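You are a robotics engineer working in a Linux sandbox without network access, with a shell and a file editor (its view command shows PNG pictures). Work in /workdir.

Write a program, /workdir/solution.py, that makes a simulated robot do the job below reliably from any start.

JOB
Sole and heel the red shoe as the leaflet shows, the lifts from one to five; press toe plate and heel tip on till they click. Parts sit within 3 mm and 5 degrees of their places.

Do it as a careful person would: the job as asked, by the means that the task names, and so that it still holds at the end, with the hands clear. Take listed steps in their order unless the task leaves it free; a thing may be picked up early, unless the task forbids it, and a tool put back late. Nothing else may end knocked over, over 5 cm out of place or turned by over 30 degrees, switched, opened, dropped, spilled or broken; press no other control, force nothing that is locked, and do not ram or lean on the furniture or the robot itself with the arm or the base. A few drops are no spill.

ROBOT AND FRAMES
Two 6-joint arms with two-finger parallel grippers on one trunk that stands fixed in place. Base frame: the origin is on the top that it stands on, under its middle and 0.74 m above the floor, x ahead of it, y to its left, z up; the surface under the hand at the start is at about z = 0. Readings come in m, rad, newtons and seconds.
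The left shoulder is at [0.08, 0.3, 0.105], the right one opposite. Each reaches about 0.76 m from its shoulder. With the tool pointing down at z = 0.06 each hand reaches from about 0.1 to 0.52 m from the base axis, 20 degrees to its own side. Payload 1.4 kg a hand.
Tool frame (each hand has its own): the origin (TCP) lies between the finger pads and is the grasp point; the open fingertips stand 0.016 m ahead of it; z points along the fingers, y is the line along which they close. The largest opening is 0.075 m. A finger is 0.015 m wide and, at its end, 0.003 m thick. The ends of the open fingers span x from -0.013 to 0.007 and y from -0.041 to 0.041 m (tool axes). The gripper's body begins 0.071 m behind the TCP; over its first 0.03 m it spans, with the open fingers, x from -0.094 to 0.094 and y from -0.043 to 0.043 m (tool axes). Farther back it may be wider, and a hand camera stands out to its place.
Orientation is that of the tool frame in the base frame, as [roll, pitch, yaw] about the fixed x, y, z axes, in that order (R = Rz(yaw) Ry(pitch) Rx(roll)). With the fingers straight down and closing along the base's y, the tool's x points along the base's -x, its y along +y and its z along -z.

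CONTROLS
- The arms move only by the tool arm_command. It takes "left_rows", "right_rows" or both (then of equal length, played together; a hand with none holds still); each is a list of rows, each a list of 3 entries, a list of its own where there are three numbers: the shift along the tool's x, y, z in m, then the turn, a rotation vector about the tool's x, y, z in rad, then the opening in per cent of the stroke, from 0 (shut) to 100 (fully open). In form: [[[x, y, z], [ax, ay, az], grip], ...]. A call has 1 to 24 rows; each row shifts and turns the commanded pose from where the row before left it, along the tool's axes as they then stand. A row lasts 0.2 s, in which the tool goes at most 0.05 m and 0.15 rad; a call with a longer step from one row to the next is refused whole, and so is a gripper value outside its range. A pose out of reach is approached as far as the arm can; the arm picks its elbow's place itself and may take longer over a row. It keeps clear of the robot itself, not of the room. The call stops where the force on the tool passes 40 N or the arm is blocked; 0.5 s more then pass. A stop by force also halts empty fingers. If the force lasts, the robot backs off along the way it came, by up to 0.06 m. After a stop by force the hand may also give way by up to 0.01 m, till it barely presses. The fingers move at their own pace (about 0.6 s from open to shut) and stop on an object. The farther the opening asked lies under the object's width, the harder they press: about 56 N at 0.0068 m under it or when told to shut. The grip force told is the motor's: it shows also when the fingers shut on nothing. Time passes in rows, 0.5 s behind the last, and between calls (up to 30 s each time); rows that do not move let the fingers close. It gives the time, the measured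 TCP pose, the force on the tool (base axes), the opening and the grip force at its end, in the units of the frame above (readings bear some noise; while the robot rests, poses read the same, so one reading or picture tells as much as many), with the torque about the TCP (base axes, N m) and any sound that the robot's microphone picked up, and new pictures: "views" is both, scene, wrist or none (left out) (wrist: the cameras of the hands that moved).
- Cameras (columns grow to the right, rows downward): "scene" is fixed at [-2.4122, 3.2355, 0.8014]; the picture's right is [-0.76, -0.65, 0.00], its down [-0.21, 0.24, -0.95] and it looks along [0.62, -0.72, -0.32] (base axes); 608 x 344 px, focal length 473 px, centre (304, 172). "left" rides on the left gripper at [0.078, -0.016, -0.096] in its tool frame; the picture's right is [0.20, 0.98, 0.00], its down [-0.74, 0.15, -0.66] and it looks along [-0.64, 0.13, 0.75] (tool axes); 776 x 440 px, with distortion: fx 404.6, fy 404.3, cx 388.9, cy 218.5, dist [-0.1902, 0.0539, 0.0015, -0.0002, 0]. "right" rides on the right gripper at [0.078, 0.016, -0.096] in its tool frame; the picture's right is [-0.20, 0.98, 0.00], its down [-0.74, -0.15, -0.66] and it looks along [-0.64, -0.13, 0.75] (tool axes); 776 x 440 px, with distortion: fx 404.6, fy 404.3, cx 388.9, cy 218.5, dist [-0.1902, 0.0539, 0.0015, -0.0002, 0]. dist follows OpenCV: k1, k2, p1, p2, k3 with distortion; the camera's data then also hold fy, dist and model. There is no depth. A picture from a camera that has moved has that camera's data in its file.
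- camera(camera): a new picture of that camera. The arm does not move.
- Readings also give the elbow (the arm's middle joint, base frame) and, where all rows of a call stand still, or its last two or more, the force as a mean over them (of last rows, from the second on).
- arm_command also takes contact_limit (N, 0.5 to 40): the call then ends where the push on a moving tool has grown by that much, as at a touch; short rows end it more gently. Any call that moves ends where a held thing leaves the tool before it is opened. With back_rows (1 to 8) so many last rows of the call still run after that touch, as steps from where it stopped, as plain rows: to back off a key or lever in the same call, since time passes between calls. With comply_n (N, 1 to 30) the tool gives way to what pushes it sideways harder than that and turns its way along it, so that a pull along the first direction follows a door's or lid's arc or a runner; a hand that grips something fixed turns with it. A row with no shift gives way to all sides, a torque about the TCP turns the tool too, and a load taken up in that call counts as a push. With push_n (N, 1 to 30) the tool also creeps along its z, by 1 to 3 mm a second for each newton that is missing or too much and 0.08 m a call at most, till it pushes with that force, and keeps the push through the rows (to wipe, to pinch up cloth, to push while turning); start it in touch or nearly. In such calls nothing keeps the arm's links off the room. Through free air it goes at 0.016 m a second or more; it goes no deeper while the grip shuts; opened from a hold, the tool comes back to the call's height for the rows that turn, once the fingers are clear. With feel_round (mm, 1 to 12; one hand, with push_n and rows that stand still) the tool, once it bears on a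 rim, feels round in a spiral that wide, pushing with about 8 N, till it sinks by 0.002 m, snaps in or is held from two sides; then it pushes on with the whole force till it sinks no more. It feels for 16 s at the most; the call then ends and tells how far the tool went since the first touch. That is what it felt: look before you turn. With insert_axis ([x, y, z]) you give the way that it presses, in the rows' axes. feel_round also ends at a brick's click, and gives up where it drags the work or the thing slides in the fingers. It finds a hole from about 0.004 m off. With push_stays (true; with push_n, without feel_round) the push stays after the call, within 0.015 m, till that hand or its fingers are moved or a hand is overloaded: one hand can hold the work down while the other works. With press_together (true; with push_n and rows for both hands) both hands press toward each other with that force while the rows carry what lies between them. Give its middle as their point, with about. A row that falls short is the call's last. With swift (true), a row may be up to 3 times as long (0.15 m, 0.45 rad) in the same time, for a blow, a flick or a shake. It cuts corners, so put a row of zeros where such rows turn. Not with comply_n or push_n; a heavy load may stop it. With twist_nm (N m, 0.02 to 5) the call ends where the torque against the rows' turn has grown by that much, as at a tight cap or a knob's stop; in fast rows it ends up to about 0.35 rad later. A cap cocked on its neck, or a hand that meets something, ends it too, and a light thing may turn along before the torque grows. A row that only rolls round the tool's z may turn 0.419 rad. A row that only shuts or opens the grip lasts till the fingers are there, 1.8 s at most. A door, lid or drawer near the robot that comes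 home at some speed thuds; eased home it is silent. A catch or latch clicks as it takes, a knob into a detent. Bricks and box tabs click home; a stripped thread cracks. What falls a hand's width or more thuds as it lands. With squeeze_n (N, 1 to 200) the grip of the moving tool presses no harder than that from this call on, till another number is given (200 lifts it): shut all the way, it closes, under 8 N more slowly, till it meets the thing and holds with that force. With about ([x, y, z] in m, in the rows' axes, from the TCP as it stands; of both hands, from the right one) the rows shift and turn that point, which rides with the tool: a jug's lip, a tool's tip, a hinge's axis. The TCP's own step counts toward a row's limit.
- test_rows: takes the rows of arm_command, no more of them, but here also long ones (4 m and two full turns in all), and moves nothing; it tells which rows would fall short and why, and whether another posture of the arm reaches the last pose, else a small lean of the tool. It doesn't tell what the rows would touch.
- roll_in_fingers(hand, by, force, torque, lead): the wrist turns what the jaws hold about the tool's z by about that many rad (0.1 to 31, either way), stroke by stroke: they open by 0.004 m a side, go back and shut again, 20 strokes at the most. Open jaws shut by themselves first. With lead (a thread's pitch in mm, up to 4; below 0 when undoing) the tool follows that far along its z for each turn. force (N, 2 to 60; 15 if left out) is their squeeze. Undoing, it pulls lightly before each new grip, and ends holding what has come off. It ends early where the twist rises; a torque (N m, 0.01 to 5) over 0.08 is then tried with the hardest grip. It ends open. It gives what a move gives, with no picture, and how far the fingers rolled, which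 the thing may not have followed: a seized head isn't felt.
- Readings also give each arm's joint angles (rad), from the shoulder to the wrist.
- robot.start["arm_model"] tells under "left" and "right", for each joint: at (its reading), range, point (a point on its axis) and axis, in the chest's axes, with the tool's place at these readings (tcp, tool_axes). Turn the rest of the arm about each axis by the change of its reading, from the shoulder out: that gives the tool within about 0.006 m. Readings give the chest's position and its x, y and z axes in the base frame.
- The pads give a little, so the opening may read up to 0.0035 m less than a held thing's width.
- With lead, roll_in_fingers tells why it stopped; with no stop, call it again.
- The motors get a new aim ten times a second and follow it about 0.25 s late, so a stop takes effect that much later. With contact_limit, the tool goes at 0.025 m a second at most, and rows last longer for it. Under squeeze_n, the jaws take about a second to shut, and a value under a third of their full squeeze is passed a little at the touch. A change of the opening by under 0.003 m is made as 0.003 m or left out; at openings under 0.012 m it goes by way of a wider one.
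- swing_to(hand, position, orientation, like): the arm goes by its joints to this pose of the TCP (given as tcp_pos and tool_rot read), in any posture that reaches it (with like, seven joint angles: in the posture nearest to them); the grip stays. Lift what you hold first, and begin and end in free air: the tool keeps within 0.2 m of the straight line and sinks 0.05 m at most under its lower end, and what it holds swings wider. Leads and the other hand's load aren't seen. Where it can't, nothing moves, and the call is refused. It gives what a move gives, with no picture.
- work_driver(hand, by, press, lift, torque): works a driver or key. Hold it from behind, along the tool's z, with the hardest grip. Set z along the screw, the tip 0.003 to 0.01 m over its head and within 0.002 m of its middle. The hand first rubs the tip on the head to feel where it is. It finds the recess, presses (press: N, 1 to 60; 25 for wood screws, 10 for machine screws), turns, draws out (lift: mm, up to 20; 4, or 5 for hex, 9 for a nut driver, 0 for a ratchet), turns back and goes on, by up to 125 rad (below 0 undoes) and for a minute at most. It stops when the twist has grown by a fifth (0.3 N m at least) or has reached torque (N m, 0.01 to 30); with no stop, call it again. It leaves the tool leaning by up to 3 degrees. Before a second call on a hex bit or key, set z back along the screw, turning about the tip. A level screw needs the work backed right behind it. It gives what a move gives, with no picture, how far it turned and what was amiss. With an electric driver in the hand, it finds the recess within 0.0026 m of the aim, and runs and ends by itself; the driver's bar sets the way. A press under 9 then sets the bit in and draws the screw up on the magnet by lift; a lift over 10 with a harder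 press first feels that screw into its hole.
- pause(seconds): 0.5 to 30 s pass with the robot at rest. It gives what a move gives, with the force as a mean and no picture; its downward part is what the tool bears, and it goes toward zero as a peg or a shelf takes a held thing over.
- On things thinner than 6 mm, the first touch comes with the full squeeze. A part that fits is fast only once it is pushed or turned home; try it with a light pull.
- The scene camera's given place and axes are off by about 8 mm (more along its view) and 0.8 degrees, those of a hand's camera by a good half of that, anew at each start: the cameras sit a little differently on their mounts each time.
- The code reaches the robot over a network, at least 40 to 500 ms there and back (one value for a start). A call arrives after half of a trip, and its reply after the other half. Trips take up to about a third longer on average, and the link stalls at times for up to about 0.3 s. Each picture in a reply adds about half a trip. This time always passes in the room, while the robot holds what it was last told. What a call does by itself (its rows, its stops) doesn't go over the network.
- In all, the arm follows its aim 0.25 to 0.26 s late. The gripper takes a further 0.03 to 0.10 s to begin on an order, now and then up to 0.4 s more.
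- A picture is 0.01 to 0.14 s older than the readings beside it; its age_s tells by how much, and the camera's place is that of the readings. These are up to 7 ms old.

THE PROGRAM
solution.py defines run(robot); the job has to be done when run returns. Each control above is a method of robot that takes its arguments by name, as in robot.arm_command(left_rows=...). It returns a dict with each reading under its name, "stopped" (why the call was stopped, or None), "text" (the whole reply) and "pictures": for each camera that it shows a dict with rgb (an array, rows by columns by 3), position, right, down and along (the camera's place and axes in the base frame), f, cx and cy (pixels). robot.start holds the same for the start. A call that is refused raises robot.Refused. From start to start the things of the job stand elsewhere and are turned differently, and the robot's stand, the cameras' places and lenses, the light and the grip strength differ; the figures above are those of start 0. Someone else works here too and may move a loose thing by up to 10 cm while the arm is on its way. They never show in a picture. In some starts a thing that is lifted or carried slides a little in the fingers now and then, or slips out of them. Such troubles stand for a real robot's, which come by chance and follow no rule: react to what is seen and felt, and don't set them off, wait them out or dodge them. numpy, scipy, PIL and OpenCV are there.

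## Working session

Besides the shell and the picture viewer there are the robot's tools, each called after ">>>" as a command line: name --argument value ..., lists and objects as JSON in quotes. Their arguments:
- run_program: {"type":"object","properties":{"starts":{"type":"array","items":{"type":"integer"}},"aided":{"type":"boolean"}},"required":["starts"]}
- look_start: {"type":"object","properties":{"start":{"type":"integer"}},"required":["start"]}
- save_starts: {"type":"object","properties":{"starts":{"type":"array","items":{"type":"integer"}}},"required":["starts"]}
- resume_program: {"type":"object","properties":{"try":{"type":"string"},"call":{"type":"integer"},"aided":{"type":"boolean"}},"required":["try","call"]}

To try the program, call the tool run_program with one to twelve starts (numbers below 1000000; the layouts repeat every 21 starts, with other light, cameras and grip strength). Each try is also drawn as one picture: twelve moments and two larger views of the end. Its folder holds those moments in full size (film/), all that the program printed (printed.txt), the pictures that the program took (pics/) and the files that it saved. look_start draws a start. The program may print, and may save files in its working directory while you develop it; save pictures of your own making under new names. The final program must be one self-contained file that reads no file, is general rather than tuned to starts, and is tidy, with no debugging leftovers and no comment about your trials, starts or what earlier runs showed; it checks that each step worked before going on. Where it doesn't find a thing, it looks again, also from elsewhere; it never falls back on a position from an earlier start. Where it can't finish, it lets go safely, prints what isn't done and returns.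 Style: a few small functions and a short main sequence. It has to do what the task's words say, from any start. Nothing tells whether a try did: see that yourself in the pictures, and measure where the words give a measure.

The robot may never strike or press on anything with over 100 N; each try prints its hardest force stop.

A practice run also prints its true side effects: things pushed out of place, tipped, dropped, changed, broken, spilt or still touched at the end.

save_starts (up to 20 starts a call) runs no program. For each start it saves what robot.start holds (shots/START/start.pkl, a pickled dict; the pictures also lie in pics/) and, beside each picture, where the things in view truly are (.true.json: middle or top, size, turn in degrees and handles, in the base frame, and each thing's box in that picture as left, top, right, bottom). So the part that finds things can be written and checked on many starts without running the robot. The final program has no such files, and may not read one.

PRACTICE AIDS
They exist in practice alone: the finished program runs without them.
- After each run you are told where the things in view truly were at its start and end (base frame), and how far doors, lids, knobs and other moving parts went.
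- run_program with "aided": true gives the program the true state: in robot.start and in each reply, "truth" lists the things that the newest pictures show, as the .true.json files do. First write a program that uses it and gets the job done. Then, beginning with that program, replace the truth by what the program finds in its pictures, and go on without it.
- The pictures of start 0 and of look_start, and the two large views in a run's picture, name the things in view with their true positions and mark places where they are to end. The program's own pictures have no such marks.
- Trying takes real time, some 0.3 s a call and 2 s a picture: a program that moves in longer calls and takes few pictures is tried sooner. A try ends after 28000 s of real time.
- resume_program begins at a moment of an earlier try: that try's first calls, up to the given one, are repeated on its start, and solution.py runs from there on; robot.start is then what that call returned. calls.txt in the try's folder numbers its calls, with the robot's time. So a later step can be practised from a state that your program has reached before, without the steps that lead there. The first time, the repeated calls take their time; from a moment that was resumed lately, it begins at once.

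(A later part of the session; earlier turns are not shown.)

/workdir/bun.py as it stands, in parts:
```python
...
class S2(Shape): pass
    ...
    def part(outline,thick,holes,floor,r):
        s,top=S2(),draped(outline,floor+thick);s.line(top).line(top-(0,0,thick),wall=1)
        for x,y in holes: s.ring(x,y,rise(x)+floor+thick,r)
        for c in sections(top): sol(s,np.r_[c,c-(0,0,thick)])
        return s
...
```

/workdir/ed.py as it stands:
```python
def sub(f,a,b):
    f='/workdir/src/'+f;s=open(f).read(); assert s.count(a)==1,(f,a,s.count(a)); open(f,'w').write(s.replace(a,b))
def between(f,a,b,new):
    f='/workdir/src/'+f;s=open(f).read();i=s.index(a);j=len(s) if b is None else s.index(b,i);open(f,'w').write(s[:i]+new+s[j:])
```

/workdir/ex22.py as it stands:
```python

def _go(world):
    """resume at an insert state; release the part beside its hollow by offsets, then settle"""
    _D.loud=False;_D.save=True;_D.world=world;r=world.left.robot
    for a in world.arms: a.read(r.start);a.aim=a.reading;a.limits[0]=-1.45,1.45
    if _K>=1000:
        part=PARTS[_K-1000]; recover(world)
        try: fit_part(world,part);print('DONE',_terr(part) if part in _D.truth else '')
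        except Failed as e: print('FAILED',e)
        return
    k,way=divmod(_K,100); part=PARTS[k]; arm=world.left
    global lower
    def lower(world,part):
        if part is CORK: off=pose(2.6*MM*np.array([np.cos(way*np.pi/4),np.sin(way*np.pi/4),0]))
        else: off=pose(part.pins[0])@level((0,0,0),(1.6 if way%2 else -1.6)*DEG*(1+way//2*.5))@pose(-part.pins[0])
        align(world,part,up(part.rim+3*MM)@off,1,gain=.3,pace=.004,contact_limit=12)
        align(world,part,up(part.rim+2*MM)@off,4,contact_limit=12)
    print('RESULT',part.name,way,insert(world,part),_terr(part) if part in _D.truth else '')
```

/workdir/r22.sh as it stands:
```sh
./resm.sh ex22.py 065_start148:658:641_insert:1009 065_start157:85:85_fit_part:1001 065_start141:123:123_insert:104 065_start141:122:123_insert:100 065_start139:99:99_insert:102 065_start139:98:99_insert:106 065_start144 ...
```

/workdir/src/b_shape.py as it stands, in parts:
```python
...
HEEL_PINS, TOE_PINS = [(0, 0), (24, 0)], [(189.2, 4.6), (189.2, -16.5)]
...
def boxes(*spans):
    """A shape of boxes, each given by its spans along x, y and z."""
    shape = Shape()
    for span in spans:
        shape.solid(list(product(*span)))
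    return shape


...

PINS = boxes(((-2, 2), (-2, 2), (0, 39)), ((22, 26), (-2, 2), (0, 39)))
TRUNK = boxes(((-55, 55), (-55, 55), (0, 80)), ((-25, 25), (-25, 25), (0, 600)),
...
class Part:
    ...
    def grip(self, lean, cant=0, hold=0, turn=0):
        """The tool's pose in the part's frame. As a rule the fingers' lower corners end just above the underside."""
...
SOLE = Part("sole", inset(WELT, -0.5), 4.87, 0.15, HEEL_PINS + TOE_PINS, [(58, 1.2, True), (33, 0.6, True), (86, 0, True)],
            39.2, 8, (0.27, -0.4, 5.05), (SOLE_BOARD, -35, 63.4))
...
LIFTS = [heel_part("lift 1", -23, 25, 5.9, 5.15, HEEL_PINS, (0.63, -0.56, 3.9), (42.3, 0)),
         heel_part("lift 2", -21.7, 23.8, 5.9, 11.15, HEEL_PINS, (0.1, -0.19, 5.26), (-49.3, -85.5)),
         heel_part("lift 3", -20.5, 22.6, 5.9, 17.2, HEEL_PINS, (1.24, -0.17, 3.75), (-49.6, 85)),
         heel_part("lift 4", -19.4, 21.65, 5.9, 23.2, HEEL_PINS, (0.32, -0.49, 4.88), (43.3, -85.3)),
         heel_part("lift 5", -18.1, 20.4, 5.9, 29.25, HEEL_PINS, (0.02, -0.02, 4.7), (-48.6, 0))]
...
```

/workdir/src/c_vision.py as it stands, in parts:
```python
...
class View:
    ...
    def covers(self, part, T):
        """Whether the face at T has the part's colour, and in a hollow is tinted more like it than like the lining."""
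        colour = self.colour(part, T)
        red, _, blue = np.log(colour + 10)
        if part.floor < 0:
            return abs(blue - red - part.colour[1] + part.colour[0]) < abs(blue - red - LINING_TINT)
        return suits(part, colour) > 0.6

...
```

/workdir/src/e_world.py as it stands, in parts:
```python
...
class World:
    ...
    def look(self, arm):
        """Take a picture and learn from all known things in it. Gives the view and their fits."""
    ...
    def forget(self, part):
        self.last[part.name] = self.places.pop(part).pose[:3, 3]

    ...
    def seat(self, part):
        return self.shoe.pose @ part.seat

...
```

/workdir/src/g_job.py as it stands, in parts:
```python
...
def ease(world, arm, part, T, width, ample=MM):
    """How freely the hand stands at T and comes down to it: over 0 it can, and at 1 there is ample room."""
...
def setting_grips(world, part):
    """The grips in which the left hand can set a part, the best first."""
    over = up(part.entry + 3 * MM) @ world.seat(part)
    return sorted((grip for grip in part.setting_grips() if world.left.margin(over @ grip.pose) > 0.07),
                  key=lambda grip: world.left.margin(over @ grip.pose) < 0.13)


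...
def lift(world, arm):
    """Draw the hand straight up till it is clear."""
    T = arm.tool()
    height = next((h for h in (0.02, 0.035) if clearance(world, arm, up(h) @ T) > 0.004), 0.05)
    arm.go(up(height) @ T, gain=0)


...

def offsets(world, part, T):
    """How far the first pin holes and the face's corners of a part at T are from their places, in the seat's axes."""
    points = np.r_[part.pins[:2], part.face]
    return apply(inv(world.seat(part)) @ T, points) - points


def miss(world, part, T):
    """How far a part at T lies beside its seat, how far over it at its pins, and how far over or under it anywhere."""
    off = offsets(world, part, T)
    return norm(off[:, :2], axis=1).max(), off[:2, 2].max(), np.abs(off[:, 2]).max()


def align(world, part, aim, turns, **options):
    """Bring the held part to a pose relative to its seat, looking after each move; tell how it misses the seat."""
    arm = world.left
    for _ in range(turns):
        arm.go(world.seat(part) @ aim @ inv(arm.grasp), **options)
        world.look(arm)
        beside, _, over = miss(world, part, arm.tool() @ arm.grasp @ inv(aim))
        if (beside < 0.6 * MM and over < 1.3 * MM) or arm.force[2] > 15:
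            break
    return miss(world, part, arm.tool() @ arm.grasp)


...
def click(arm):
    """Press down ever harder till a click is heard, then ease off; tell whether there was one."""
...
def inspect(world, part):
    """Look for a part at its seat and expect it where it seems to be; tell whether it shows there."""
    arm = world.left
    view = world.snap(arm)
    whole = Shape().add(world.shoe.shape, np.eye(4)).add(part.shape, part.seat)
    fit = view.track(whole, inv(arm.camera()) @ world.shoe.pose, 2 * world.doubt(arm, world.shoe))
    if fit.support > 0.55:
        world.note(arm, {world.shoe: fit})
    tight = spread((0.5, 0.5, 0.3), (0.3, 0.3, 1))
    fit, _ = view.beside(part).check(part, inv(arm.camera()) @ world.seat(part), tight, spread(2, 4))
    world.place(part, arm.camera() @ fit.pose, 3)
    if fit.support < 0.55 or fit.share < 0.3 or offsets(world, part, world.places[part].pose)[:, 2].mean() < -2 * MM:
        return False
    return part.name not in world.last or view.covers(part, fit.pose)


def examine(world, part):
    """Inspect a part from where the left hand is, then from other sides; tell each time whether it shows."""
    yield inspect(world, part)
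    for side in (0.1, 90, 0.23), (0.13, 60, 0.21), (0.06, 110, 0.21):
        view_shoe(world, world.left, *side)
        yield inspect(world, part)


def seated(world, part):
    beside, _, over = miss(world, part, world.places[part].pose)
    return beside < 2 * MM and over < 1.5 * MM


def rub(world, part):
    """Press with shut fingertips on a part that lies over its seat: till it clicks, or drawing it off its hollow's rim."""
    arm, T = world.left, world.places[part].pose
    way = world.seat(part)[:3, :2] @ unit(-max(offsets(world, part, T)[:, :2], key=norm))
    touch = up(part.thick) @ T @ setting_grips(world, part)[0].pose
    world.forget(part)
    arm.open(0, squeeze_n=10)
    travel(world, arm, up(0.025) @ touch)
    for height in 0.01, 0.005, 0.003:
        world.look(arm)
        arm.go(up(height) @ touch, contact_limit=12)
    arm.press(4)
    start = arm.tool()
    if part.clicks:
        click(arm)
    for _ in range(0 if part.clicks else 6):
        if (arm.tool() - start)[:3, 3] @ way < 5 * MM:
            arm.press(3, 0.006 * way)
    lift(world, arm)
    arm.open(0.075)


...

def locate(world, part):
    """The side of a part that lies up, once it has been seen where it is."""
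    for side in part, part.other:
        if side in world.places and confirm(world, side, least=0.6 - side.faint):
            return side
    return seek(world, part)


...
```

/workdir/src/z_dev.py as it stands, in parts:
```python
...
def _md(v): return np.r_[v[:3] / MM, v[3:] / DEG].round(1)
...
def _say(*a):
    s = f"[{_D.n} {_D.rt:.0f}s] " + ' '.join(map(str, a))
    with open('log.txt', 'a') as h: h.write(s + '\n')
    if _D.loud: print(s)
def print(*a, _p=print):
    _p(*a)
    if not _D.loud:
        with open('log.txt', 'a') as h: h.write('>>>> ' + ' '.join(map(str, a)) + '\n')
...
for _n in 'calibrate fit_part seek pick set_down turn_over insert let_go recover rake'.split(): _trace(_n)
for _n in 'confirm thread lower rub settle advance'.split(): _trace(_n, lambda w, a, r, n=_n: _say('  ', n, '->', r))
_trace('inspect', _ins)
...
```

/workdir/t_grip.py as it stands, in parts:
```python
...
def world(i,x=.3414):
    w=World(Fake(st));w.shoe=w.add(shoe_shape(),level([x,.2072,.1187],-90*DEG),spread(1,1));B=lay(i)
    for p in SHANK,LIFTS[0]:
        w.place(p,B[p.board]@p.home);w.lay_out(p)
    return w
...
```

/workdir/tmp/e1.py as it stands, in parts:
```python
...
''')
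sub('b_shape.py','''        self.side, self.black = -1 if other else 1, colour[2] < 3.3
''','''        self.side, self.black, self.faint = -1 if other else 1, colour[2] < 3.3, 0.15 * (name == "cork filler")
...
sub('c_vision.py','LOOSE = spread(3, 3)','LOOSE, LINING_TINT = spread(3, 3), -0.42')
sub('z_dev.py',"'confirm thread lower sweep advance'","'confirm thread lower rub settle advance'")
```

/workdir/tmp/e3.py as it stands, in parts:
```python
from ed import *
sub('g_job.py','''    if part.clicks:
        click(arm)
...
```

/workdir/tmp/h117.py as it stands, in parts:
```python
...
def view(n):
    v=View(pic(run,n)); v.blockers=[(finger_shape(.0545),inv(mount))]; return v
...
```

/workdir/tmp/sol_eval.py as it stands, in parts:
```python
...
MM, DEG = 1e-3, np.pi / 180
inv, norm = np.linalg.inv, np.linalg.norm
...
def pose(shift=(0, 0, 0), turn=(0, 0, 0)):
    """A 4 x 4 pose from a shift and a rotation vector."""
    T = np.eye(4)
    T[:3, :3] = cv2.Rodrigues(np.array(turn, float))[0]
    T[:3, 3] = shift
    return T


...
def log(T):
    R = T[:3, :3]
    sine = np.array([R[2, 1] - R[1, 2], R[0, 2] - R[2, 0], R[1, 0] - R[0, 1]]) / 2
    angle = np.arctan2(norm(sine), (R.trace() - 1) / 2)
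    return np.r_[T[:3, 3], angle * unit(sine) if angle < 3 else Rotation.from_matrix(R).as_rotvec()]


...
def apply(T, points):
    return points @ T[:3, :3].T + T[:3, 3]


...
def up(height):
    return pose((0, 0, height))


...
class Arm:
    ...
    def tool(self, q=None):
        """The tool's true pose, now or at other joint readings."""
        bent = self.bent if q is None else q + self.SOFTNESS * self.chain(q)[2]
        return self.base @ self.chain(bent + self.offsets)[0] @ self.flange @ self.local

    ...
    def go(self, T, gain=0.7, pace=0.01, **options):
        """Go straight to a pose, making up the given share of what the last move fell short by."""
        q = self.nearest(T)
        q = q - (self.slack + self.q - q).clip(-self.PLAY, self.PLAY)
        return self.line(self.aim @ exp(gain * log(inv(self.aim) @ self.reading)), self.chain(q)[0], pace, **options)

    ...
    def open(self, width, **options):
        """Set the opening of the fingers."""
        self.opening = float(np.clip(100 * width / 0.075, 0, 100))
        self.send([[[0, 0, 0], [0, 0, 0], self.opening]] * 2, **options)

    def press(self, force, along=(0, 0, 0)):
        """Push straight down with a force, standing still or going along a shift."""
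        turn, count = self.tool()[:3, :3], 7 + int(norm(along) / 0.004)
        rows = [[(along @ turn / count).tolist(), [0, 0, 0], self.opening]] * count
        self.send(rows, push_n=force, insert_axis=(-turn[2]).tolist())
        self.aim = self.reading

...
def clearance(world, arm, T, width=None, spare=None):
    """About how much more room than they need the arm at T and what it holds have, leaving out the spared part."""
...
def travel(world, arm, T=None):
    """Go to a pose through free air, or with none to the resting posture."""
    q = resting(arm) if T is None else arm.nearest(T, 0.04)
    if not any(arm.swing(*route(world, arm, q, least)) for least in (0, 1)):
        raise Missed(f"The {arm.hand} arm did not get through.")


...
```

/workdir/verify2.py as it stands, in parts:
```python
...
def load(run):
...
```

>>> resume_program --try "065_start141" --call 123 --aided true

```text
start 141: the program ran to its end; ended at 224 s after 63 calls; force stops 0; side effects: none; picture: runs/069_start141/film.png
truly, at the start (base frame, m): leather sole middle [0.351, 0.362, 0.04], turned -83.0 degrees; heel lift middle [0.347, -0.151, 0.023], turned -101.0 degrees; heel lift middle [0.447, -0.077, 0.023], turned -101.0 degrees; rubber heel tip middle [0.43, -0.169, 0.023], turned -101.0 degrees; parts board middle [0.293, 0.355, 0.027], turned -83.0 degrees; leaflet middle [0.564, 0.243, 0.133], turned -83.0 degrees; parts board middle [0.354, -0.11, 0.01], turned -101.0 degrees
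truly, at the end (base frame, m): shank middle [0.342, 0.138, 0.134], turned -90.0 degrees; cork filler middle [0.339, 0.051, 0.151], turned -90.0 degrees; leather sole middle [0.351, 0.362, 0.04], turned -83.0 degrees; heel lift middle [0.347, -0.151, 0.023], turned -101.0 degrees; heel lift middle [0.447, -0.077, 0.023], turned -101.0 degrees; heel lift middle [0.363, -0.063, 0.023], turned -101.0 degrees; rubber heel tip middle [0.43, -0.169, 0.023], turned -101.0 degrees; parts board middle [0.354, -0.11, 0.01], turned -101.0 degrees; leaflet middle [0.564, 0.243, 0.133], turned -83.0 degrees; parts board middle [0.293, 0.355, 0.027], turned -83.0 degrees
RESULT cork filler 4 True [ 1.1 -0.6  0.4] yaw 0 tilt 0
cpu 6
```

>>> resume_program --try "065_start148" --call 658 --aided true

```text
start 148: the program ran to its end; ended at 856 s after 19 calls; force stops 0; side effects: none; picture: runs/070_start148/film.png
truly, at the start (base frame, m): leather sole middle [0.401, 0.406, 0.04], turned -76.0 degrees; heel lift middle [0.386, -0.195, 0.023], turned -113.0 degrees; heel lift middle [0.499, -0.145, 0.023], turned -113.0 degrees; heel lift middle [0.421, -0.112, 0.023], turned -113.0 degrees; rubber heel tip middle [0.463, -0.231, 0.023], turned -113.0 degrees; parts board middle [0.344, 0.392, 0.027], turned -76.0 degrees; parts board middle [0.402, -0.157, 0.01], turned -113.0 degrees; leaflet middle [0.61, 0.215, 0.133], turned -93.0 degrees
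truly, at the end (base frame, m): leather sole middle [0.339, 0.115, 0.139], turned -90.0 degrees; heel lift middle [0.341, 0.2, 0.127], turned -90.0 degrees; heel lift middle [0.341, 0.199, 0.133], turned -90.0 degrees; heel lift middle [0.341, 0.199, 0.139], turned -90.0 degrees; heel lift middle [0.341, 0.198, 0.145], turned -90.0 degrees; heel lift middle [0.341, 0.197, 0.151], turned -90.0 degrees; rubber heel tip middle [0.341, 0.196, 0.158], turned -90.0 degrees; parts board middle [0.344, 0.392, 0.027], turned -76.0 degrees; leaflet middle [0.61, 0.215, 0.133], turned -93.0 degrees; parts board middle [0.402, -0.157, 0.01], turned -113.0 degrees
DONE [ 0.6 -0.4  0.7] yaw 0 tilt 0
cpu 2
```

```bash
cd /workdir; cut -c1-150 runs/070_start148/log.txt; cat > tmp/rubs.py <<'E'
import pickle,sys
for run in sys.argv[1:]:
    L=pickle.load(open(f'runs/{run}/log.pkl','rb')); print(run)
    for i,(n,kw,r) in enumerate(L):
        if kw.get('push_n') or (i and L[i-1][1].get('push_n')):
            c=[x for x in r.get('truth',[]) or [] if x['name'] in('cork filler','shank') and x['centre'][2]>.1][-1:]
            print(' ',i,kw.get('push_n'),r.get('left_tcp_pos'),r.get('left_ft_force'),[(x['centre'],x.get('tilt'),x['yaw']) for x in c], str(r.get('stopped'))[:20])
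E
python tmp/rubs.py 069_start141
```

```text
[0 0s] recover
[4 836s] fit_part heel tip
[4 836s] advance heel tip
[4 836s] settle heel tip
[4 836s] inspect heel tip
[5 836s]     check 0.91/1.0 False [ 0.4  0.5  0.1 -0.   0.1  0. ]
[5 836s]   inspected heel tip True [ 0.4  0.5  0.1 -0.   0.1  0. ] [ 0.6 -0.4  1.7] yaw 0 tilt 0
[5 836s] rub heel tip
[8 843s]   look l shoe:0.58/0.5/0.7 loc [0.1 0.4 0. ] F [ 1.4 -0.1  0.1] 
[10 845s]   look l shoe:0.53/0.4/0.8 loc [-0.   0.4  0.2] F [ 3.3 -2.   3. ] 
[12 846s]   look l shoe:0.53/0.5/0.8 loc [-0.   0.4  0.2] F [ 1.8 -1.5  1.7] 
[15 851s]    !! None ['heard: snap']
[18 856s]    rub -> None
[18 856s] inspect heel tip
[19 856s]     check 0.88/1.0 False [-0.1  0.1 -0.1 -0.1  0.  -0.1]
[19 856s]   inspected heel tip True [-0.1  0.1 -0.1 -0.1  0.  -0.1] [ 0.6 -0.4  0.7] yaw 0 tilt 0
[19 856s]    settle -> True
[19 856s]    advance -> True
>>>> DONE [ 0.6 -0.4  0.7] yaw 0 tilt 0
>>>> cpu 2
069_start141
  27 4 [0.3413, 0.0541, 0.1725] [-0.7, 0.7, 2.8] [([0.339, 0.055, 0.153], 5, -90.0)] None
  28 3 [0.3405, 0.0525, 0.1719] [-4.3, 5.1, 4.2] [([0.339, 0.055, 0.153], 5, -90.0)] None
  29 3 [0.34, 0.0516, 0.1717] [-3.1, 5.2, 5.3] [([0.339, 0.055, 0.153], 5, -90.0)] None
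  30 3 [0.3401, 0.0491, 0.1718] [0.6, 2.7, 8.1] [([0.339, 0.055, 0.153], 5, -90.0)] None
  31 3 [0.3401, 0.0443, 0.1711] [-1.1, 6.0, 4.6] [([0.339, 0.054, 0.153], 5, -90.0)] None
  32 None [0.3602, 0.0178, 0.1878] [0.1, -0.5, 0.6] [([0.34, 0.053, 0.153], 5, -90.0)] None
  43 4 [0.3412, 0.0532, 0.1724] [2.8, -3.8, 8.0] [([0.34, 0.053, 0.153], 5, -90.0)] None
  44 3 [0.3396, 0.0508, 0.1723] [1.3, -0.4, 6.8] [([0.34, 0.053, 0.153], 5, -90.0)] None
  45 3 [0.3387, 0.0472, 0.172] [-0.6, 2.2, 3.6] [([0.339, 0.053, 0.153], 5, -90.0)] None
  46 None [0.3514, 0.0313, 0.1907] [-3.9, 4.5, -3.5] [([0.339, 0.053, 0.153], 5, -90.0)] None
  57 4 [0.3412, 0.052, 0.1726] [2.2, -3.0, 8.0] [([0.339, 0.053, 0.153], 5, -90.0)] None
  58 3 [0.34, 0.0498, 0.1725] [2.0, -1.1, 8.3] [([0.339, 0.053, 0.153], 5, -90.0)] None
  59 3 [0.3393, 0.0476, 0.1718] [0.1, 3.2, 8.0] [([0.339, 0.053, 0.153], 5, -90.0)] None
  60 3 [0.338, 0.0424, 0.1703] [0.5, 3.1, 5.8] [([0.339, 0.051, 0.151], 0, -90.0)] None
  61 None [0.34, 0.0364, 0.1875] [-3.0, 4.8, -4.2] [([0.339, 0.051, 0.151], 0, -90.0)] None
```

```bash
cd /workdir; cat > tmp/e4.py <<'E'
from ed import *
between('g_job.py','def rub(world, part):','def locate(',
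'''def descend(world, T, heights):
    """Bring the left hand down toward a pose over the shoe, looking on the way."""
    travel(world, world.left, up(0.025) @ T)
    for height in heights:
        world.look(world.left)
        world.left.go(up(height) @ T, pace=0.003, contact_limit=8)


def press_on(world, part):
    """Press with shut fingertips on a part that sits loosely on its pins."""
    arm, T = world.left, up(part.thick) @ world.places[part].pose @ setting_grips(world, part)[0].pose
    world.forget(part)
    arm.open(0, squeeze_n=10)
    descend(world, T, (0.01, 0.005, 0.003))
    arm.press(4)
    click(arm)


def sweep(world, part, hold, gap):
    """Close the fingers gently over the hollow, so that a part which hangs on its rim drops in."""
    arm, rim, width = world.left, up(part.rim) @ world.seat(part), part.holds[hold][1]
    poses = [rim @ pose(aside * MM * part.holds[hold][0][:3, 0]) @ part.grip(lean * DEG, 0, hold, turn).pose
             for aside, lean, turn in product((0, 3, -3, 6, -6), (15, -15, 25, -25), (0, np.pi))]
    world.forget(part)
    arm.open(width + 2 * gap)
    descend(world, max(poses, key=lambda T: ease(world, arm, part, T, arm.width)), (0.008, 0.002, 0, 0))
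    arm.open(width - 5 * MM, squeeze_n=10)
    arm.open(width + 5 * MM)


def settle(world, part):
    """Work a part that was let go or lost at its seat home; tell whether it is."""
    for tries_left in range(6, -1, -1):
        if not any(examine(world, part)):
            break
        if seated(world, part) and (not part.clicks or "snap" in world.left.heard):
            return True
        beside, _, over = miss(world, part, world.places[part].pose)
        if not tries_left or beside > 5 * MM or over > 7 * MM or part in (SOLE, *LIFTS):
            break
        if part.clicks:
            press_on(world, part)
        else:
            sweep(world, part, 1 - tries_left % 2, beside + 2.5 * MM)
        lift(world, world.left)
        world.left.open(0.075)
    return False


''')
between('g_job.py','def offsets(world, part, T):','def align(',
'''def miss(world, part, T):
    """How far a part at T lies beside its seat, how far over it at its pins, and how far over or under it anywhere."""
    points = np.r_[part.pins[:2], part.face]
    off = apply(inv(world.seat(part)) @ T, points) - points
    return norm(off[:, :2], axis=1).max(), off[:2, 2].max(), np.abs(off[:, 2]).max()


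''')
sub('g_job.py','''offsets(world, part, world.places[part].pose)[:, 2].mean() < -2 * MM:''','''(world.seat(part) - world.places[part].pose)[2, 3] > 2 * MM:''')
sub('b_shape.py','''PINS = boxes(((-2, 2), (-2, 2), (0, 39)), ((22, 26), (-2, 2), (0, 39)))''',
'''PINS = boxes(*[((x - r, x + r), (y - r, y + r), span)
               for pins, r, span in [(HEEL_PINS, 2, (0, 39)), (TOE_PINS, 1.4, (33, 43))] for x, y in pins])''')
sub('z_dev.py',"'confirm thread lower rub settle advance'","'confirm thread lower sweep press_on settle advance'")
E
python tmp/e4.py; cat >> ex22.py <<'E'
_descend=descend
def descend(world,T,heights):
    _say('  target',_md(log(inv(world.shoe.pose)@T))[:3],'clear',round(1e3*clearance(world,world.left,up(.0025)@T),1),'w',world.left.width); _descend(world,T,heights); _say('  reached',_md(log(inv(T)@world.left.tool())))
E
bash r22.sh
```

```text
1974 lines
```

>>> resume_program --try "065_start141" --call 123 --aided true

```text
start 141: the program ran to its end; ended at 191 s after 46 calls; force stops 0; side effects: none; picture: runs/071_start141/film.png
truly, at the start (base frame, m): leather sole middle [0.351, 0.362, 0.04], turned -83.0 degrees; heel lift middle [0.347, -0.151, 0.023], turned -101.0 degrees; heel lift middle [0.447, -0.077, 0.023], turned -101.0 degrees; rubber heel tip middle [0.43, -0.169, 0.023], turned -101.0 degrees; parts board middle [0.293, 0.355, 0.027], turned -83.0 degrees; leaflet middle [0.564, 0.243, 0.133], turned -83.0 degrees; parts board middle [0.354, -0.11, 0.01], turned -101.0 degrees
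truly, at the end (base frame, m): shank middle [0.342, 0.138, 0.134], turned -90.0 degrees; cork filler middle [0.339, 0.053, 0.151], turned -90.0 degrees; leather sole middle [0.351, 0.362, 0.04], turned -83.0 degrees; heel lift middle [0.347, -0.151, 0.023], turned -101.0 degrees; heel lift middle [0.447, -0.077, 0.023], turned -101.0 degrees; heel lift middle [0.363, -0.063, 0.023], turned -101.0 degrees; rubber heel tip middle [0.43, -0.169, 0.023], turned -101.0 degrees; parts board middle [0.354, -0.11, 0.01], turned -101.0 degrees; leaflet middle [0.564, 0.243, 0.133], turned -83.0 degrees; parts board middle [0.293, 0.355, 0.027], turned -83.0 degrees
RESULT cork filler 4 True [-0.9 -0.6  0.4] yaw 0 tilt 0
cpu 7
```

>>> resume_program --try "065_start141" --call 122 --aided true

```text
start 141: the program ran to its end; ended at 192 s after 48 calls; force stops 0; side effects: none; picture: runs/072_start141/film.png
truly, at the start (base frame, m): leather sole middle [0.351, 0.362, 0.04], turned -83.0 degrees; heel lift middle [0.347, -0.151, 0.023], turned -101.0 degrees; heel lift middle [0.447, -0.077, 0.023], turned -101.0 degrees; rubber heel tip middle [0.43, -0.169, 0.023], turned -101.0 degrees; parts board middle [0.293, 0.355, 0.027], turned -83.0 degrees; leaflet middle [0.564, 0.243, 0.133], turned -83.0 degrees; parts board middle [0.354, -0.11, 0.01], turned -101.0 degrees
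truly, at the end (base frame, m): shank middle [0.342, 0.138, 0.134], turned -90.0 degrees; cork filler middle [0.339, 0.052, 0.151], turned -89.0 degrees; leather sole middle [0.351, 0.362, 0.04], turned -83.0 degrees; heel lift middle [0.347, -0.151, 0.023], turned -101.0 degrees; heel lift middle [0.447, -0.077, 0.023], turned -101.0 degrees; heel lift middle [0.363, -0.063, 0.023], turned -101.0 degrees; rubber heel tip middle [0.43, -0.169, 0.023], turned -101.0 degrees; parts board middle [0.354, -0.11, 0.01], turned -101.0 degrees; leaflet middle [0.564, 0.243, 0.133], turned -83.0 degrees; parts board middle [0.293, 0.355, 0.027], turned -83.0 degrees
RESULT cork filler 0 True [ 0.1 -0.6  0.4] yaw 1 tilt 0
cpu 6
```

>>> resume_program --try "065_start139" --call 99 --aided true

```text
start 139: the program ran to its end; ended at 133 s after 14 calls; force stops 0; side effects: none; picture: runs/073_start139/film.png
truly, at the start (base frame, m): cork filler middle [0.315, 0.312, 0.022], turned -62.0 degrees; leather sole middle [0.384, 0.41, 0.04], turned -62.0 degrees; heel lift middle [0.146, -0.1, 0.023], turned -92.0 degrees; heel lift middle [0.316, -0.107, 0.023], turned -92.0 degrees; heel lift middle [0.142, -0.193, 0.023], turned -92.0 degrees; heel lift middle [0.231, -0.105, 0.023], turned -92.0 degrees; toe plate middle [0.344, 0.259, 0.022], turned -62.0 degrees; parts board middle [0.332, 0.382, 0.027], turned -62.0 degrees; leaflet middle [0.622, 0.236, 0.133], turned -88.0 degrees; parts board middle [0.229, -0.153, 0.01], turned -92.0 degrees
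truly, at the end (base frame, m): shank middle [0.341, 0.138, 0.134], turned -89.0 degrees; cork filler middle [0.343, 0.052, 0.153], turned -90.0 degrees; leather sole middle [0.384, 0.41, 0.04], turned -62.0 degrees; heel lift middle [0.146, -0.1, 0.023], turned -92.0 degrees; heel lift middle [0.316, -0.107, 0.023], turned -92.0 degrees; heel lift middle [0.142, -0.193, 0.023], turned -92.0 degrees; heel lift middle [0.231, -0.105, 0.023], turned -92.0 degrees; toe plate middle [0.344, 0.259, 0.022], turned -62.0 degrees; rubber heel tip middle [0.312, -0.201, 0.023], turned -92.0 degrees; parts board middle [0.229, -0.153, 0.01], turned -92.0 degrees; leaflet middle [0.622, 0.236, 0.133], turned -88.0 degrees; parts board middle [0.332, 0.382, 0.027], turned -62.0 degrees
RESULT cork filler 2 False [0.1 3.4 2.4] yaw 0 tilt 5
cpu 3
```

>>> resume_program --try "065_start144" --call 110 --aided true

```text
start 144: the program ran to its end; ended at 275 s after 72 calls; force stops 0; side effects: none; picture: runs/074_start144/film.png
truly, at the start (base frame, m): cork filler middle [0.293, 0.32, 0.022], turned -95.0 degrees; leather sole middle [0.405, 0.365, 0.04], turned -95.0 degrees; heel lift middle [0.448, -0.169, 0.023], turned -104.0 degrees; heel lift middle [0.387, -0.059, 0.023], turned -104.0 degrees; heel lift middle [0.552, -0.101, 0.023], turned -104.0 degrees; heel lift middle [0.365, -0.15, 0.023], turned -104.0 degrees; heel lift middle [0.469, -0.082, 0.023], turned -104.0 degrees; rubber heel tip middle [0.529, -0.192, 0.023], turned -104.0 degrees; parts board middle [0.346, 0.37, 0.027], turned -95.0 degrees; leaflet middle [0.597, 0.234, 0.133], turned -88.0 degrees; parts board middle [0.458, -0.128, 0.01], turned -104.0 degrees
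truly, at the end (base frame, m): shank middle [0.341, 0.138, 0.134], turned -90.0 degrees; cork filler middle [0.339, 0.052, 0.151], turned -89.0 degrees; leather sole middle [0.405, 0.365, 0.04], turned -95.0 degrees; heel lift middle [0.448, -0.169, 0.023], turned -104.0 degrees; heel lift middle [0.387, -0.059, 0.023], turned -104.0 degrees; heel lift middle [0.552, -0.101, 0.023], turned -104.0 degrees; heel lift middle [0.365, -0.15, 0.023], turned -104.0 degrees; heel lift middle [0.469, -0.082, 0.023], turned -104.0 degrees; toe plate middle [0.287, 0.261, 0.022], turned -95.0 degrees; rubber heel tip middle [0.529, -0.192, 0.023], turned -104.0 degrees; parts board middle [0.458, -0.128, 0.01], turned -104.0 degrees; leaflet middle [0.597, 0.234, 0.133], turned -88.0 degrees; parts board middle [0.346, 0.37, 0.027], turned -95.0 degrees
RESULT cork filler 1 True [ 0.1 -0.6  0.4] yaw 1 tilt 0
cpu 9
```

>>> resume_program --try "065_start145" --call 120 --aided true

```text
start 145: the program ran to its end; ended at 220 s after 48 calls; force stops 0; side effects: none; picture: runs/075_start145/film.png
truly, at the start (base frame, m): leather sole middle [0.358, 0.371, 0.04], turned -100.0 degrees; heel lift middle [0.413, -0.077, 0.023], turned -85.0 degrees; rubber heel tip middle [0.42, -0.171, 0.023], turned -85.0 degrees; parts board middle [0.3, 0.381, 0.027], turned -100.0 degrees; leaflet middle [0.581, 0.234, 0.133], turned -84.0 degrees; parts board middle [0.332, -0.133, 0.01], turned -85.0 degrees
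truly, at the end (base frame, m): shank middle [0.341, 0.138, 0.134], turned -90.0 degrees; cork filler middle [0.339, 0.052, 0.151], turned -90.0 degrees; leather sole middle [0.358, 0.371, 0.04], turned -100.0 degrees; heel lift middle [0.336, -0.175, 0.023], turned -85.0 degrees; heel lift middle [0.413, -0.077, 0.023], turned -85.0 degrees; heel lift middle [0.328, -0.086, 0.023], turned -85.0 degrees; rubber heel tip middle [0.42, -0.171, 0.023], turned -85.0 degrees; parts board middle [0.332, -0.133, 0.01], turned -85.0 degrees; leaflet middle [0.581, 0.234, 0.133], turned -84.0 degrees; parts board middle [0.3, 0.381, 0.027], turned -100.0 degrees
RESULT cork filler 7 True [ 0.1 -0.6  0.4] yaw 0 tilt 0
cpu 7
```

```bash
cd /workdir; for r in 071_start141 072_start141 073_start139 074_start144 075_start145; do echo == $r; grep -E 'inspected|check|target|reached|!!|settle' runs/$r/log.txt | cut -c1-130; done; python - <<'E'
import cv2,numpy as np
im=cv2.imread('/workdir/runs/073_start139/o014.jpg'); cv2.imwrite('/workdir/tmp/m.png',cv2.resize(im[50:380,250:750],None,fx=2,fy=2))
E
```

```text
== 071_start141
[15 154s] settle cork filler
[16 154s]     check 0.55/1.3 False [ 0.4  1.4  0.4 -0.1  0.1 -1.4]
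[16 154s]   inspected cork filler True [ 0.4  1.4  0.4 -0.1  0.1 -1.4] [-2.9 -0.6  2.4] yaw 0 tilt 5
[17 156s]   target [139.8  -1.9  52.7] clear 3.3 w 0.0621
[26 167s]   reached [-0.5 -0.3  0.1 -0.1 -0.   0.1]
[31 172s]     check 0.66/1.3 True [-4.2 -1.2  5.   0.6  2.   0.8]
[31 172s]   inspected cork filler True [-4.2 -1.2  5.   0.6  2.   0.8] [-2.9 -0.6  2.4] yaw 0 tilt 5
[32 174s]   target [155.1  -8.3  52.5] clear 0.8 w 0.066
[41 185s]   reached [-0.   0.2 -1.2 -0.1 -0.   0.1]
[46 191s]     check 0.72/1.3 False [-0.6 -0.  -0.1  0.1 -0.1  0.1]
[46 191s]   inspected cork filler True [-0.6 -0.  -0.1  0.1 -0.1  0.1] [-0.9 -0.6  0.4] yaw 0 tilt 0
[46 191s]    settle -> True
== 072_start141
[17 156s] settle cork filler
[18 156s]     check 0.66/1.3 True [ 3.  -0.1  2.3  1.5 -4.5 -0.1]
[18 156s]   inspected cork filler True [ 3.  -0.1  2.3  1.5 -4.5 -0.1] [ 3.1 -0.6  2.4] yaw 0 tilt 5
[19 158s]   target [139.8  -1.9  52.7] clear 3.3 w 0.063
[28 168s]   reached [-0.8  0.3 -0.6 -0.3 -0.3  0.1]
[33 174s]     check 0.74/1.3 True [-2.3 -1.6  1.5  0.  -0.3  0.5]
[33 174s]   inspected cork filler True [-2.3 -1.6  1.5  0.  -0.3  0.5] [ 0.1 -0.6  0.4] yaw 1 tilt 0
[34 176s]   target [155.1  -8.3  52.5] clear 0.8 w 0.063
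[43 186s]   reached [-0.   0.5 -0.7 -0.1 -0.2 -0.1]
[48 192s]     check 0.75/1.3 False [-0.  -0.5  0.1  0.2 -0.   0.3]
[48 192s]   inspected cork filler True [-0.  -0.5  0.1  0.2 -0.   0.3] [ 0.1 -0.6  0.4] yaw 1 tilt 0
[48 192s]    settle -> True
== 073_start139
[13 133s] settle cork filler
[14 133s]     check 0.73/1.3 True [-0.   2.2  5.6  7.9 -5.  -2.6]
[14 133s]   inspected cork filler True [-0.   2.2  5.6  7.9 -5.  -2.6] [0.1 3.4 2.4] yaw 0 tilt 5
[14 133s]    settle -> False
== 074_start144
[11 183s] settle cork filler
[12 183s]     check 0.88/1.3 True [ 1.1  1.3  3.5  4.9 -2.2 -1. ]
[12 183s]   inspected cork filler True [ 1.1  1.3  3.5  4.9 -2.2 -1. ] [1.1 1.4 2.4] yaw -1 tilt 5
[13 186s]   target [139.8  -1.9  52.7] clear 3.3 w 0.062
[22 199s]   reached [-0.2  0.2 -0.1 -0.  -0.1  0. ]
[27 205s]     check 0.73/1.3 True [-2.3 -1.3  2.2 -0.  -0.7  0.2]
[27 205s]   inspected cork filler True [-2.3 -1.3  2.2 -0.  -0.7  0.2] [ 1.1 -0.6  0.4] yaw 0 tilt 0
[28 209s]   target [155.1  -8.3  52.5] clear 0.8 w 0.06
[37 222s]   reached [-0.4  0.3 -0.2 -0.  -0.2  0.1]
[42 229s]     check 0.76/1.3 True [ 0.6 -4.3  5.2 -0.3  0.1  0. ]
[42 229s]   inspected cork filler True [ 0.6 -4.3  5.2 -0.3  0.1  0. ] [ 1.1 -0.6  0.4] yaw 0 tilt 0
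[43 231s]   target [139.8  -1.9  52.7] clear 3.3 w 0.066
[52 244s]   reached [-0.5 -1.  -0.5 -0.1 -0.4  0.1]
[57 251s]     check 0.74/1.3 True [-2.3 -1.3  1.9  0.  -0.6  0. ]
[57 251s]   inspected cork filler True [-2.3 -1.3  1.9  0.  -0.6  0. ] [ 1.1 -0.6  0.4] yaw 0 tilt 0
[58 253s]   target [155.1  -8.3  52.5] clear 0.8 w 0.06
[67 267s]   reached [-0.2  0.1 -0.2  0.  -0.3  0.1]
[72 274s]     check 0.70/1.3 False [ 0.5  0.4  0.5  0.3  0.  -0.1]
[72 274s]   inspected cork filler True [ 0.5  0.4  0.5  0.3  0.  -0.1] [ 0.1 -0.6  0.4] yaw 1 tilt 0
[72 274s]    settle -> True
== 075_start145
[17 182s] settle cork filler
[18 182s]     check 0.73/1.3 True [ 2.3 -0.5  1.8  0.6 -4.8  1.1]
[18 182s]   inspected cork filler True [ 2.3 -0.5  1.8  0.6 -4.8  1.1] [ 2.1 -0.6  2.4] yaw 1 tilt 5
[19 184s]   target [139.8  -1.9  52.7] clear 3.3 w 0.0635
[28 195s]   reached [-0.4 -0.3 -0.3 -0.3 -0.2  0.1]
[33 201s]     check 0.66/1.3 True [-1.2 -0.8  3.4  0.7 -6.7  0.9]
[33 201s]   inspected cork filler True [-1.2 -0.8  3.4  0.7 -6.7  0.9] [ 2.1 -0.6  2.4] yaw 1 tilt 5
[34 203s]   target [155.1  -8.3  52.5] clear 0.8 w 0.06
[43 214s]   reached [-0.2  0.   0.3 -0.  -0.2 -0. ]
[48 220s]     check 0.76/1.3 False [-0.2 -0.2  0.1  0.2 -0.1  0.1]
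[48 220s]   inspected cork filler True [-0.2 -0.2  0.1  0.2 -0.1  0.1] [ 0.1 -0.6  0.4] yaw 0 tilt 0
[48 220s]    settle -> True
```

View /workdir/tmp/m.png

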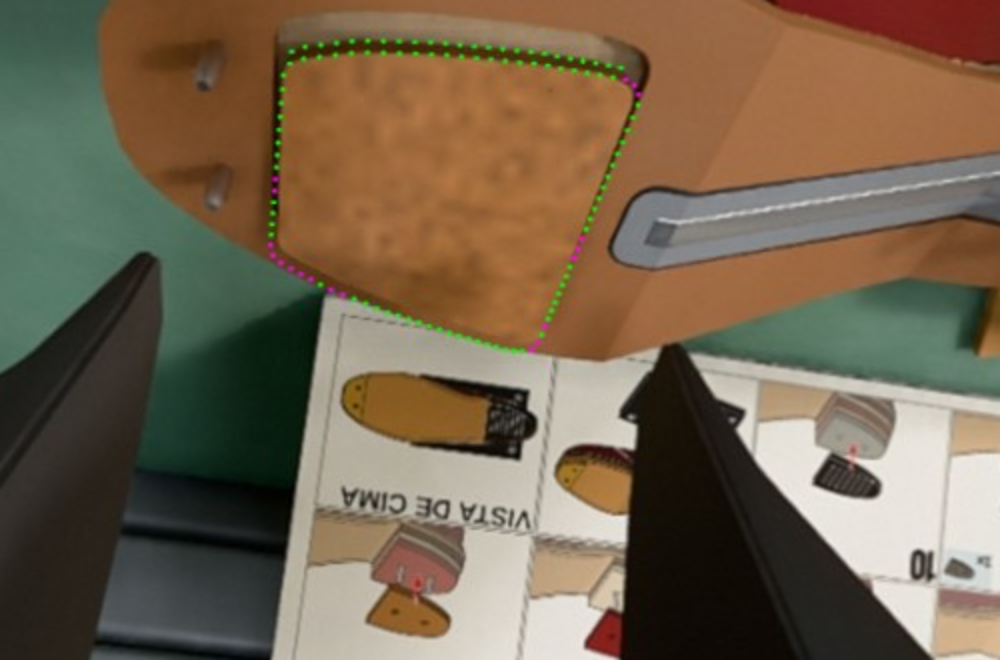

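```bash
cd /workdir; cat > tmp/e5.py <<'E'
from ed import *
between('g_job.py','def settle(world, part):','def locate(',
'''def settle(world, part):
    """Work a part that was let go or lost at its seat home; tell whether it is. In doubt, a hollow is swept both ways."""
    for tries in range(7):
        support, hollow = next(filter(None, examine(world, part)), 0), part.floor < 0
        sure = "snap" in world.left.heard if part.clicks else support > 0.65 or tries > 1 or not hollow
        if support and sure and seated(world, part):
            return True
        beside, _, over = miss(world, part, world.places[part].pose)
        if support and tries < 6 and hollow and beside < 8 * MM and over < 12 * MM:
            sweep(world, part, 1 - tries % 2, np.clip(beside + 2.5 * MM, 5 * MM, 8 * MM))
        elif support and tries < 2 and part.clicks and beside < 3 * MM and over < 6 * MM:
            press_on(world, part)
        else:
            return False
        lift(world, world.left)
        world.left.open(0.075)


''')
sub('g_job.py','''    if fit.support < 0.55 or fit.share < 0.3 or (world.seat(part) - world.places[part].pose)[2, 3] > 2 * MM:
        return False
    return part.name not in world.last or view.covers(part, fit.pose)
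''','''    shows = fit.support > 0.55 - part.faint / 2 and fit.share > 0.3 and (world.seat(part) - world.places[part].pose)[2, 3] < 2 * MM
    return fit.support * (shows and (part.name not in world.last or view.covers(part, fit.pose)))
''')
sub('g_job.py','expect it where it seems to be; tell whether it shows there."""','expect it where it seems to be. Gives how well it shows there, or 0."""')
sub('g_job.py','then from other sides; tell each time whether it shows."""','then from other sides."""')
E
python tmp/e5.py; bash r22.sh
```

```text
1972 lines
```

>>> resume_program --try "065_start139" --call 99 --aided true

```text
start 139: the program ran to its end; ended at 167 s after 42 calls; force stops 0; side effects: none; picture: runs/076_start139/film.png
truly, at the start (base frame, m): cork filler middle [0.315, 0.312, 0.022], turned -62.0 degrees; leather sole middle [0.384, 0.41, 0.04], turned -62.0 degrees; heel lift middle [0.146, -0.1, 0.023], turned -92.0 degrees; heel lift middle [0.316, -0.107, 0.023], turned -92.0 degrees; heel lift middle [0.142, -0.193, 0.023], turned -92.0 degrees; heel lift middle [0.231, -0.105, 0.023], turned -92.0 degrees; toe plate middle [0.344, 0.259, 0.022], turned -62.0 degrees; parts board middle [0.332, 0.382, 0.027], turned -62.0 degrees; leaflet middle [0.622, 0.236, 0.133], turned -88.0 degrees; parts board middle [0.229, -0.153, 0.01], turned -92.0 degrees
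truly, at the end (base frame, m): shank middle [0.341, 0.138, 0.134], turned -89.0 degrees; cork filler middle [0.339, 0.052, 0.151], turned -87.0 degrees; leather sole middle [0.384, 0.41, 0.04], turned -62.0 degrees; heel lift middle [0.146, -0.1, 0.023], turned -92.0 degrees; heel lift middle [0.316, -0.107, 0.023], turned -92.0 degrees; heel lift middle [0.142, -0.193, 0.023], turned -92.0 degrees; heel lift middle [0.231, -0.105, 0.023], turned -92.0 degrees; toe plate middle [0.344, 0.259, 0.022], turned -62.0 degrees; rubber heel tip middle [0.312, -0.201, 0.023], turned -92.0 degrees; parts board middle [0.229, -0.153, 0.01], turned -92.0 degrees; leaflet middle [0.622, 0.236, 0.133], turned -88.0 degrees; parts board middle [0.332, 0.382, 0.027], turned -62.0 degrees
RESULT cork filler 2 True [ 0.1 -0.6  0.4] yaw 3 tilt 0
cpu 6
```

>>> resume_program --try "065_start139" --call 98 --aided true

```text
start 139: the program ran to its end; ended at 168 s after 42 calls; force stops 0; side effects: none; picture: runs/077_start139/film.png
truly, at the start (base frame, m): cork filler middle [0.315, 0.312, 0.022], turned -62.0 degrees; leather sole middle [0.384, 0.41, 0.04], turned -62.0 degrees; heel lift middle [0.146, -0.1, 0.023], turned -92.0 degrees; heel lift middle [0.316, -0.107, 0.023], turned -92.0 degrees; heel lift middle [0.142, -0.193, 0.023], turned -92.0 degrees; heel lift middle [0.231, -0.105, 0.023], turned -92.0 degrees; toe plate middle [0.344, 0.259, 0.022], turned -62.0 degrees; parts board middle [0.332, 0.382, 0.027], turned -62.0 degrees; leaflet middle [0.622, 0.236, 0.133], turned -88.0 degrees; parts board middle [0.229, -0.153, 0.01], turned -92.0 degrees
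truly, at the end (base frame, m): shank middle [0.341, 0.138, 0.134], turned -89.0 degrees; cork filler middle [0.339, 0.052, 0.151], turned -91.0 degrees; leather sole middle [0.384, 0.41, 0.04], turned -62.0 degrees; heel lift middle [0.146, -0.1, 0.023], turned -92.0 degrees; heel lift middle [0.316, -0.107, 0.023], turned -92.0 degrees; heel lift middle [0.142, -0.193, 0.023], turned -92.0 degrees; heel lift middle [0.231, -0.105, 0.023], turned -92.0 degrees; toe plate middle [0.344, 0.259, 0.022], turned -62.0 degrees; rubber heel tip middle [0.312, -0.201, 0.023], turned -92.0 degrees; parts board middle [0.229, -0.153, 0.01], turned -92.0 degrees; leaflet middle [0.622, 0.236, 0.133], turned -88.0 degrees; parts board middle [0.332, 0.382, 0.027], turned -62.0 degrees
RESULT cork filler 6 True [ 0.1 -0.6  0.4] yaw -1 tilt 0
cpu 6
```

>>> resume_program --try "065_start144" --call 109 --aided true

```text
start 144: the program ran to its end; ended at 229 s after 42 calls; force stops 0; side effects: none; picture: runs/078_start144/film.png
truly, at the start (base frame, m): cork filler middle [0.293, 0.32, 0.022], turned -95.0 degrees; leather sole middle [0.405, 0.365, 0.04], turned -95.0 degrees; heel lift middle [0.448, -0.169, 0.023], turned -104.0 degrees; heel lift middle [0.387, -0.059, 0.023], turned -104.0 degrees; heel lift middle [0.552, -0.101, 0.023], turned -104.0 degrees; heel lift middle [0.365, -0.15, 0.023], turned -104.0 degrees; heel lift middle [0.469, -0.082, 0.023], turned -104.0 degrees; rubber heel tip middle [0.529, -0.192, 0.023], turned -104.0 degrees; parts board middle [0.346, 0.37, 0.027], turned -95.0 degrees; leaflet middle [0.597, 0.234, 0.133], turned -88.0 degrees; parts board middle [0.458, -0.128, 0.01], turned -104.0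 degrees
truly, at the end (base frame, m): shank middle [0.341, 0.138, 0.134], turned -90.0 degrees; cork filler middle [0.339, 0.052, 0.151], turned -90.0 degrees; leather sole middle [0.405, 0.365, 0.04], turned -95.0 degrees; heel lift middle [0.448, -0.169, 0.023], turned -104.0 degrees; heel lift middle [0.387, -0.059, 0.023], turned -104.0 degrees; heel lift middle [0.552, -0.101, 0.023], turned -104.0 degrees; heel lift middle [0.365, -0.15, 0.023], turned -104.0 degrees; heel lift middle [0.469, -0.082, 0.023], turned -104.0 degrees; toe plate middle [0.287, 0.261, 0.022], turned -95.0 degrees; rubber heel tip middle [0.529, -0.192, 0.023], turned -104.0 degrees; parts board middle [0.458, -0.128, 0.01], turned -104.0 degrees; leaflet middle [0.597, 0.234, 0.133], turned -88.0 degrees; parts board middle [0.346, 0.37, 0.027], turned -95.0 degrees
RESULT cork filler 5 True [ 0.1 -0.6  0.4] yaw 0 tilt 0
cpu 5
```

>>> resume_program --try "065_start145" --call 121 --aided true

```text
start 145: the program ran to its end; ended at 219 s after 46 calls; force stops 0; side effects: none; picture: runs/079_start145/film.png
truly, at the start (base frame, m): leather sole middle [0.358, 0.371, 0.04], turned -100.0 degrees; heel lift middle [0.413, -0.077, 0.023], turned -85.0 degrees; rubber heel tip middle [0.42, -0.171, 0.023], turned -85.0 degrees; parts board middle [0.3, 0.381, 0.027], turned -100.0 degrees; leaflet middle [0.581, 0.234, 0.133], turned -84.0 degrees; parts board middle [0.332, -0.133, 0.01], turned -85.0 degrees
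truly, at the end (base frame, m): shank middle [0.341, 0.138, 0.134], turned -90.0 degrees; cork filler middle [0.339, 0.051, 0.151], turned -89.0 degrees; leather sole middle [0.358, 0.371, 0.04], turned -100.0 degrees; heel lift middle [0.336, -0.175, 0.023], turned -85.0 degrees; heel lift middle [0.413, -0.077, 0.023], turned -85.0 degrees; heel lift middle [0.328, -0.086, 0.023], turned -85.0 degrees; rubber heel tip middle [0.42, -0.171, 0.023], turned -85.0 degrees; parts board middle [0.332, -0.133, 0.01], turned -85.0 degrees; leaflet middle [0.581, 0.234, 0.133], turned -84.0 degrees; parts board middle [0.3, 0.381, 0.027], turned -100.0 degrees
RESULT cork filler 3 True [ 1.1 -0.6  0.4] yaw 1 tilt 0
cpu 6
```

>>> resume_program --try "065_start139" --call 51 --aided true

```text
start 139: the program ran to its end; ended at 95 s after 26 calls; force stops 0; side effects: none; picture: runs/080_start139/film.png
truly, at the start (base frame, m): cork filler middle [0.315, 0.312, 0.022], turned -62.0 degrees; leather sole middle [0.384, 0.41, 0.04], turned -62.0 degrees; heel lift middle [0.146, -0.1, 0.023], turned -92.0 degrees; heel lift middle [0.316, -0.107, 0.023], turned -92.0 degrees; heel lift middle [0.142, -0.193, 0.023], turned -92.0 degrees; heel lift middle [0.231, -0.105, 0.023], turned -92.0 degrees; toe plate middle [0.344, 0.259, 0.022], turned -62.0 degrees; parts board middle [0.332, 0.382, 0.027], turned -62.0 degrees; leaflet middle [0.622, 0.236, 0.133], turned -88.0 degrees; parts board middle [0.229, -0.153, 0.01], turned -92.0 degrees
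truly, at the end (base frame, m): shank middle [0.341, 0.137, 0.134], turned -90.0 degrees; cork filler middle [0.315, 0.312, 0.022], turned -62.0 degrees; leather sole middle [0.384, 0.41, 0.04], turned -62.0 degrees; heel lift middle [0.146, -0.1, 0.023], turned -92.0 degrees; heel lift middle [0.316, -0.107, 0.023], turned -92.0 degrees; heel lift middle [0.142, -0.193, 0.023], turned -92.0 degrees; heel lift middle [0.231, -0.105, 0.023], turned -92.0 degrees; rubber heel tip middle [0.312, -0.201, 0.023], turned -92.0 degrees; parts board middle [0.229, -0.153, 0.01], turned -92.0 degrees; parts board middle [0.332, 0.382, 0.027], turned -62.0 degrees; leaflet middle [0.622, 0.236, 0.133], turned -88.0 degrees
RESULT shank 0 True [ 0.7 -0.4  0.4] yaw 0 tilt 0
cpu 4
```

>>> resume_program --try "065_start141" --call 49 --aided true

```text
start 141: the program ran to its end; ended at 124 s after 48 calls; force stops 0; side effects: none; picture: runs/081_start141/film.png
truly, at the start (base frame, m): leather sole middle [0.351, 0.362, 0.04], turned -83.0 degrees; heel lift middle [0.347, -0.151, 0.023], turned -101.0 degrees; heel lift middle [0.447, -0.077, 0.023], turned -101.0 degrees; rubber heel tip middle [0.43, -0.169, 0.023], turned -101.0 degrees; parts board middle [0.293, 0.355, 0.027], turned -83.0 degrees; leaflet middle [0.564, 0.243, 0.133], turned -83.0 degrees; parts board middle [0.354, -0.11, 0.01], turned -101.0 degrees
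truly, at the end (base frame, m): shank middle [0.341, 0.138, 0.134], turned -90.0 degrees; leather sole middle [0.351, 0.362, 0.04], turned -83.0 degrees; heel lift middle [0.347, -0.151, 0.023], turned -101.0 degrees; heel lift middle [0.28, -0.045, 0.023], turned -101.0 degrees; heel lift middle [0.447, -0.077, 0.023], turned -101.0 degrees; heel lift middle [0.263, -0.137, 0.023], turned -101.0 degrees; heel lift middle [0.363, -0.063, 0.023], turned -101.0 degrees; rubber heel tip middle [0.43, -0.169, 0.023], turned -101.0 degrees; leaflet middle [0.564, 0.243, 0.133], turned -83.0 degrees; parts board middle [0.293, 0.355, 0.027], turned -83.0 degrees; parts board middle [0.354, -0.11, 0.01], turned -101.0 degrees
RESULT shank 1 True [-0.3 -0.4  0.4] yaw 0 tilt 0
cpu 7
```

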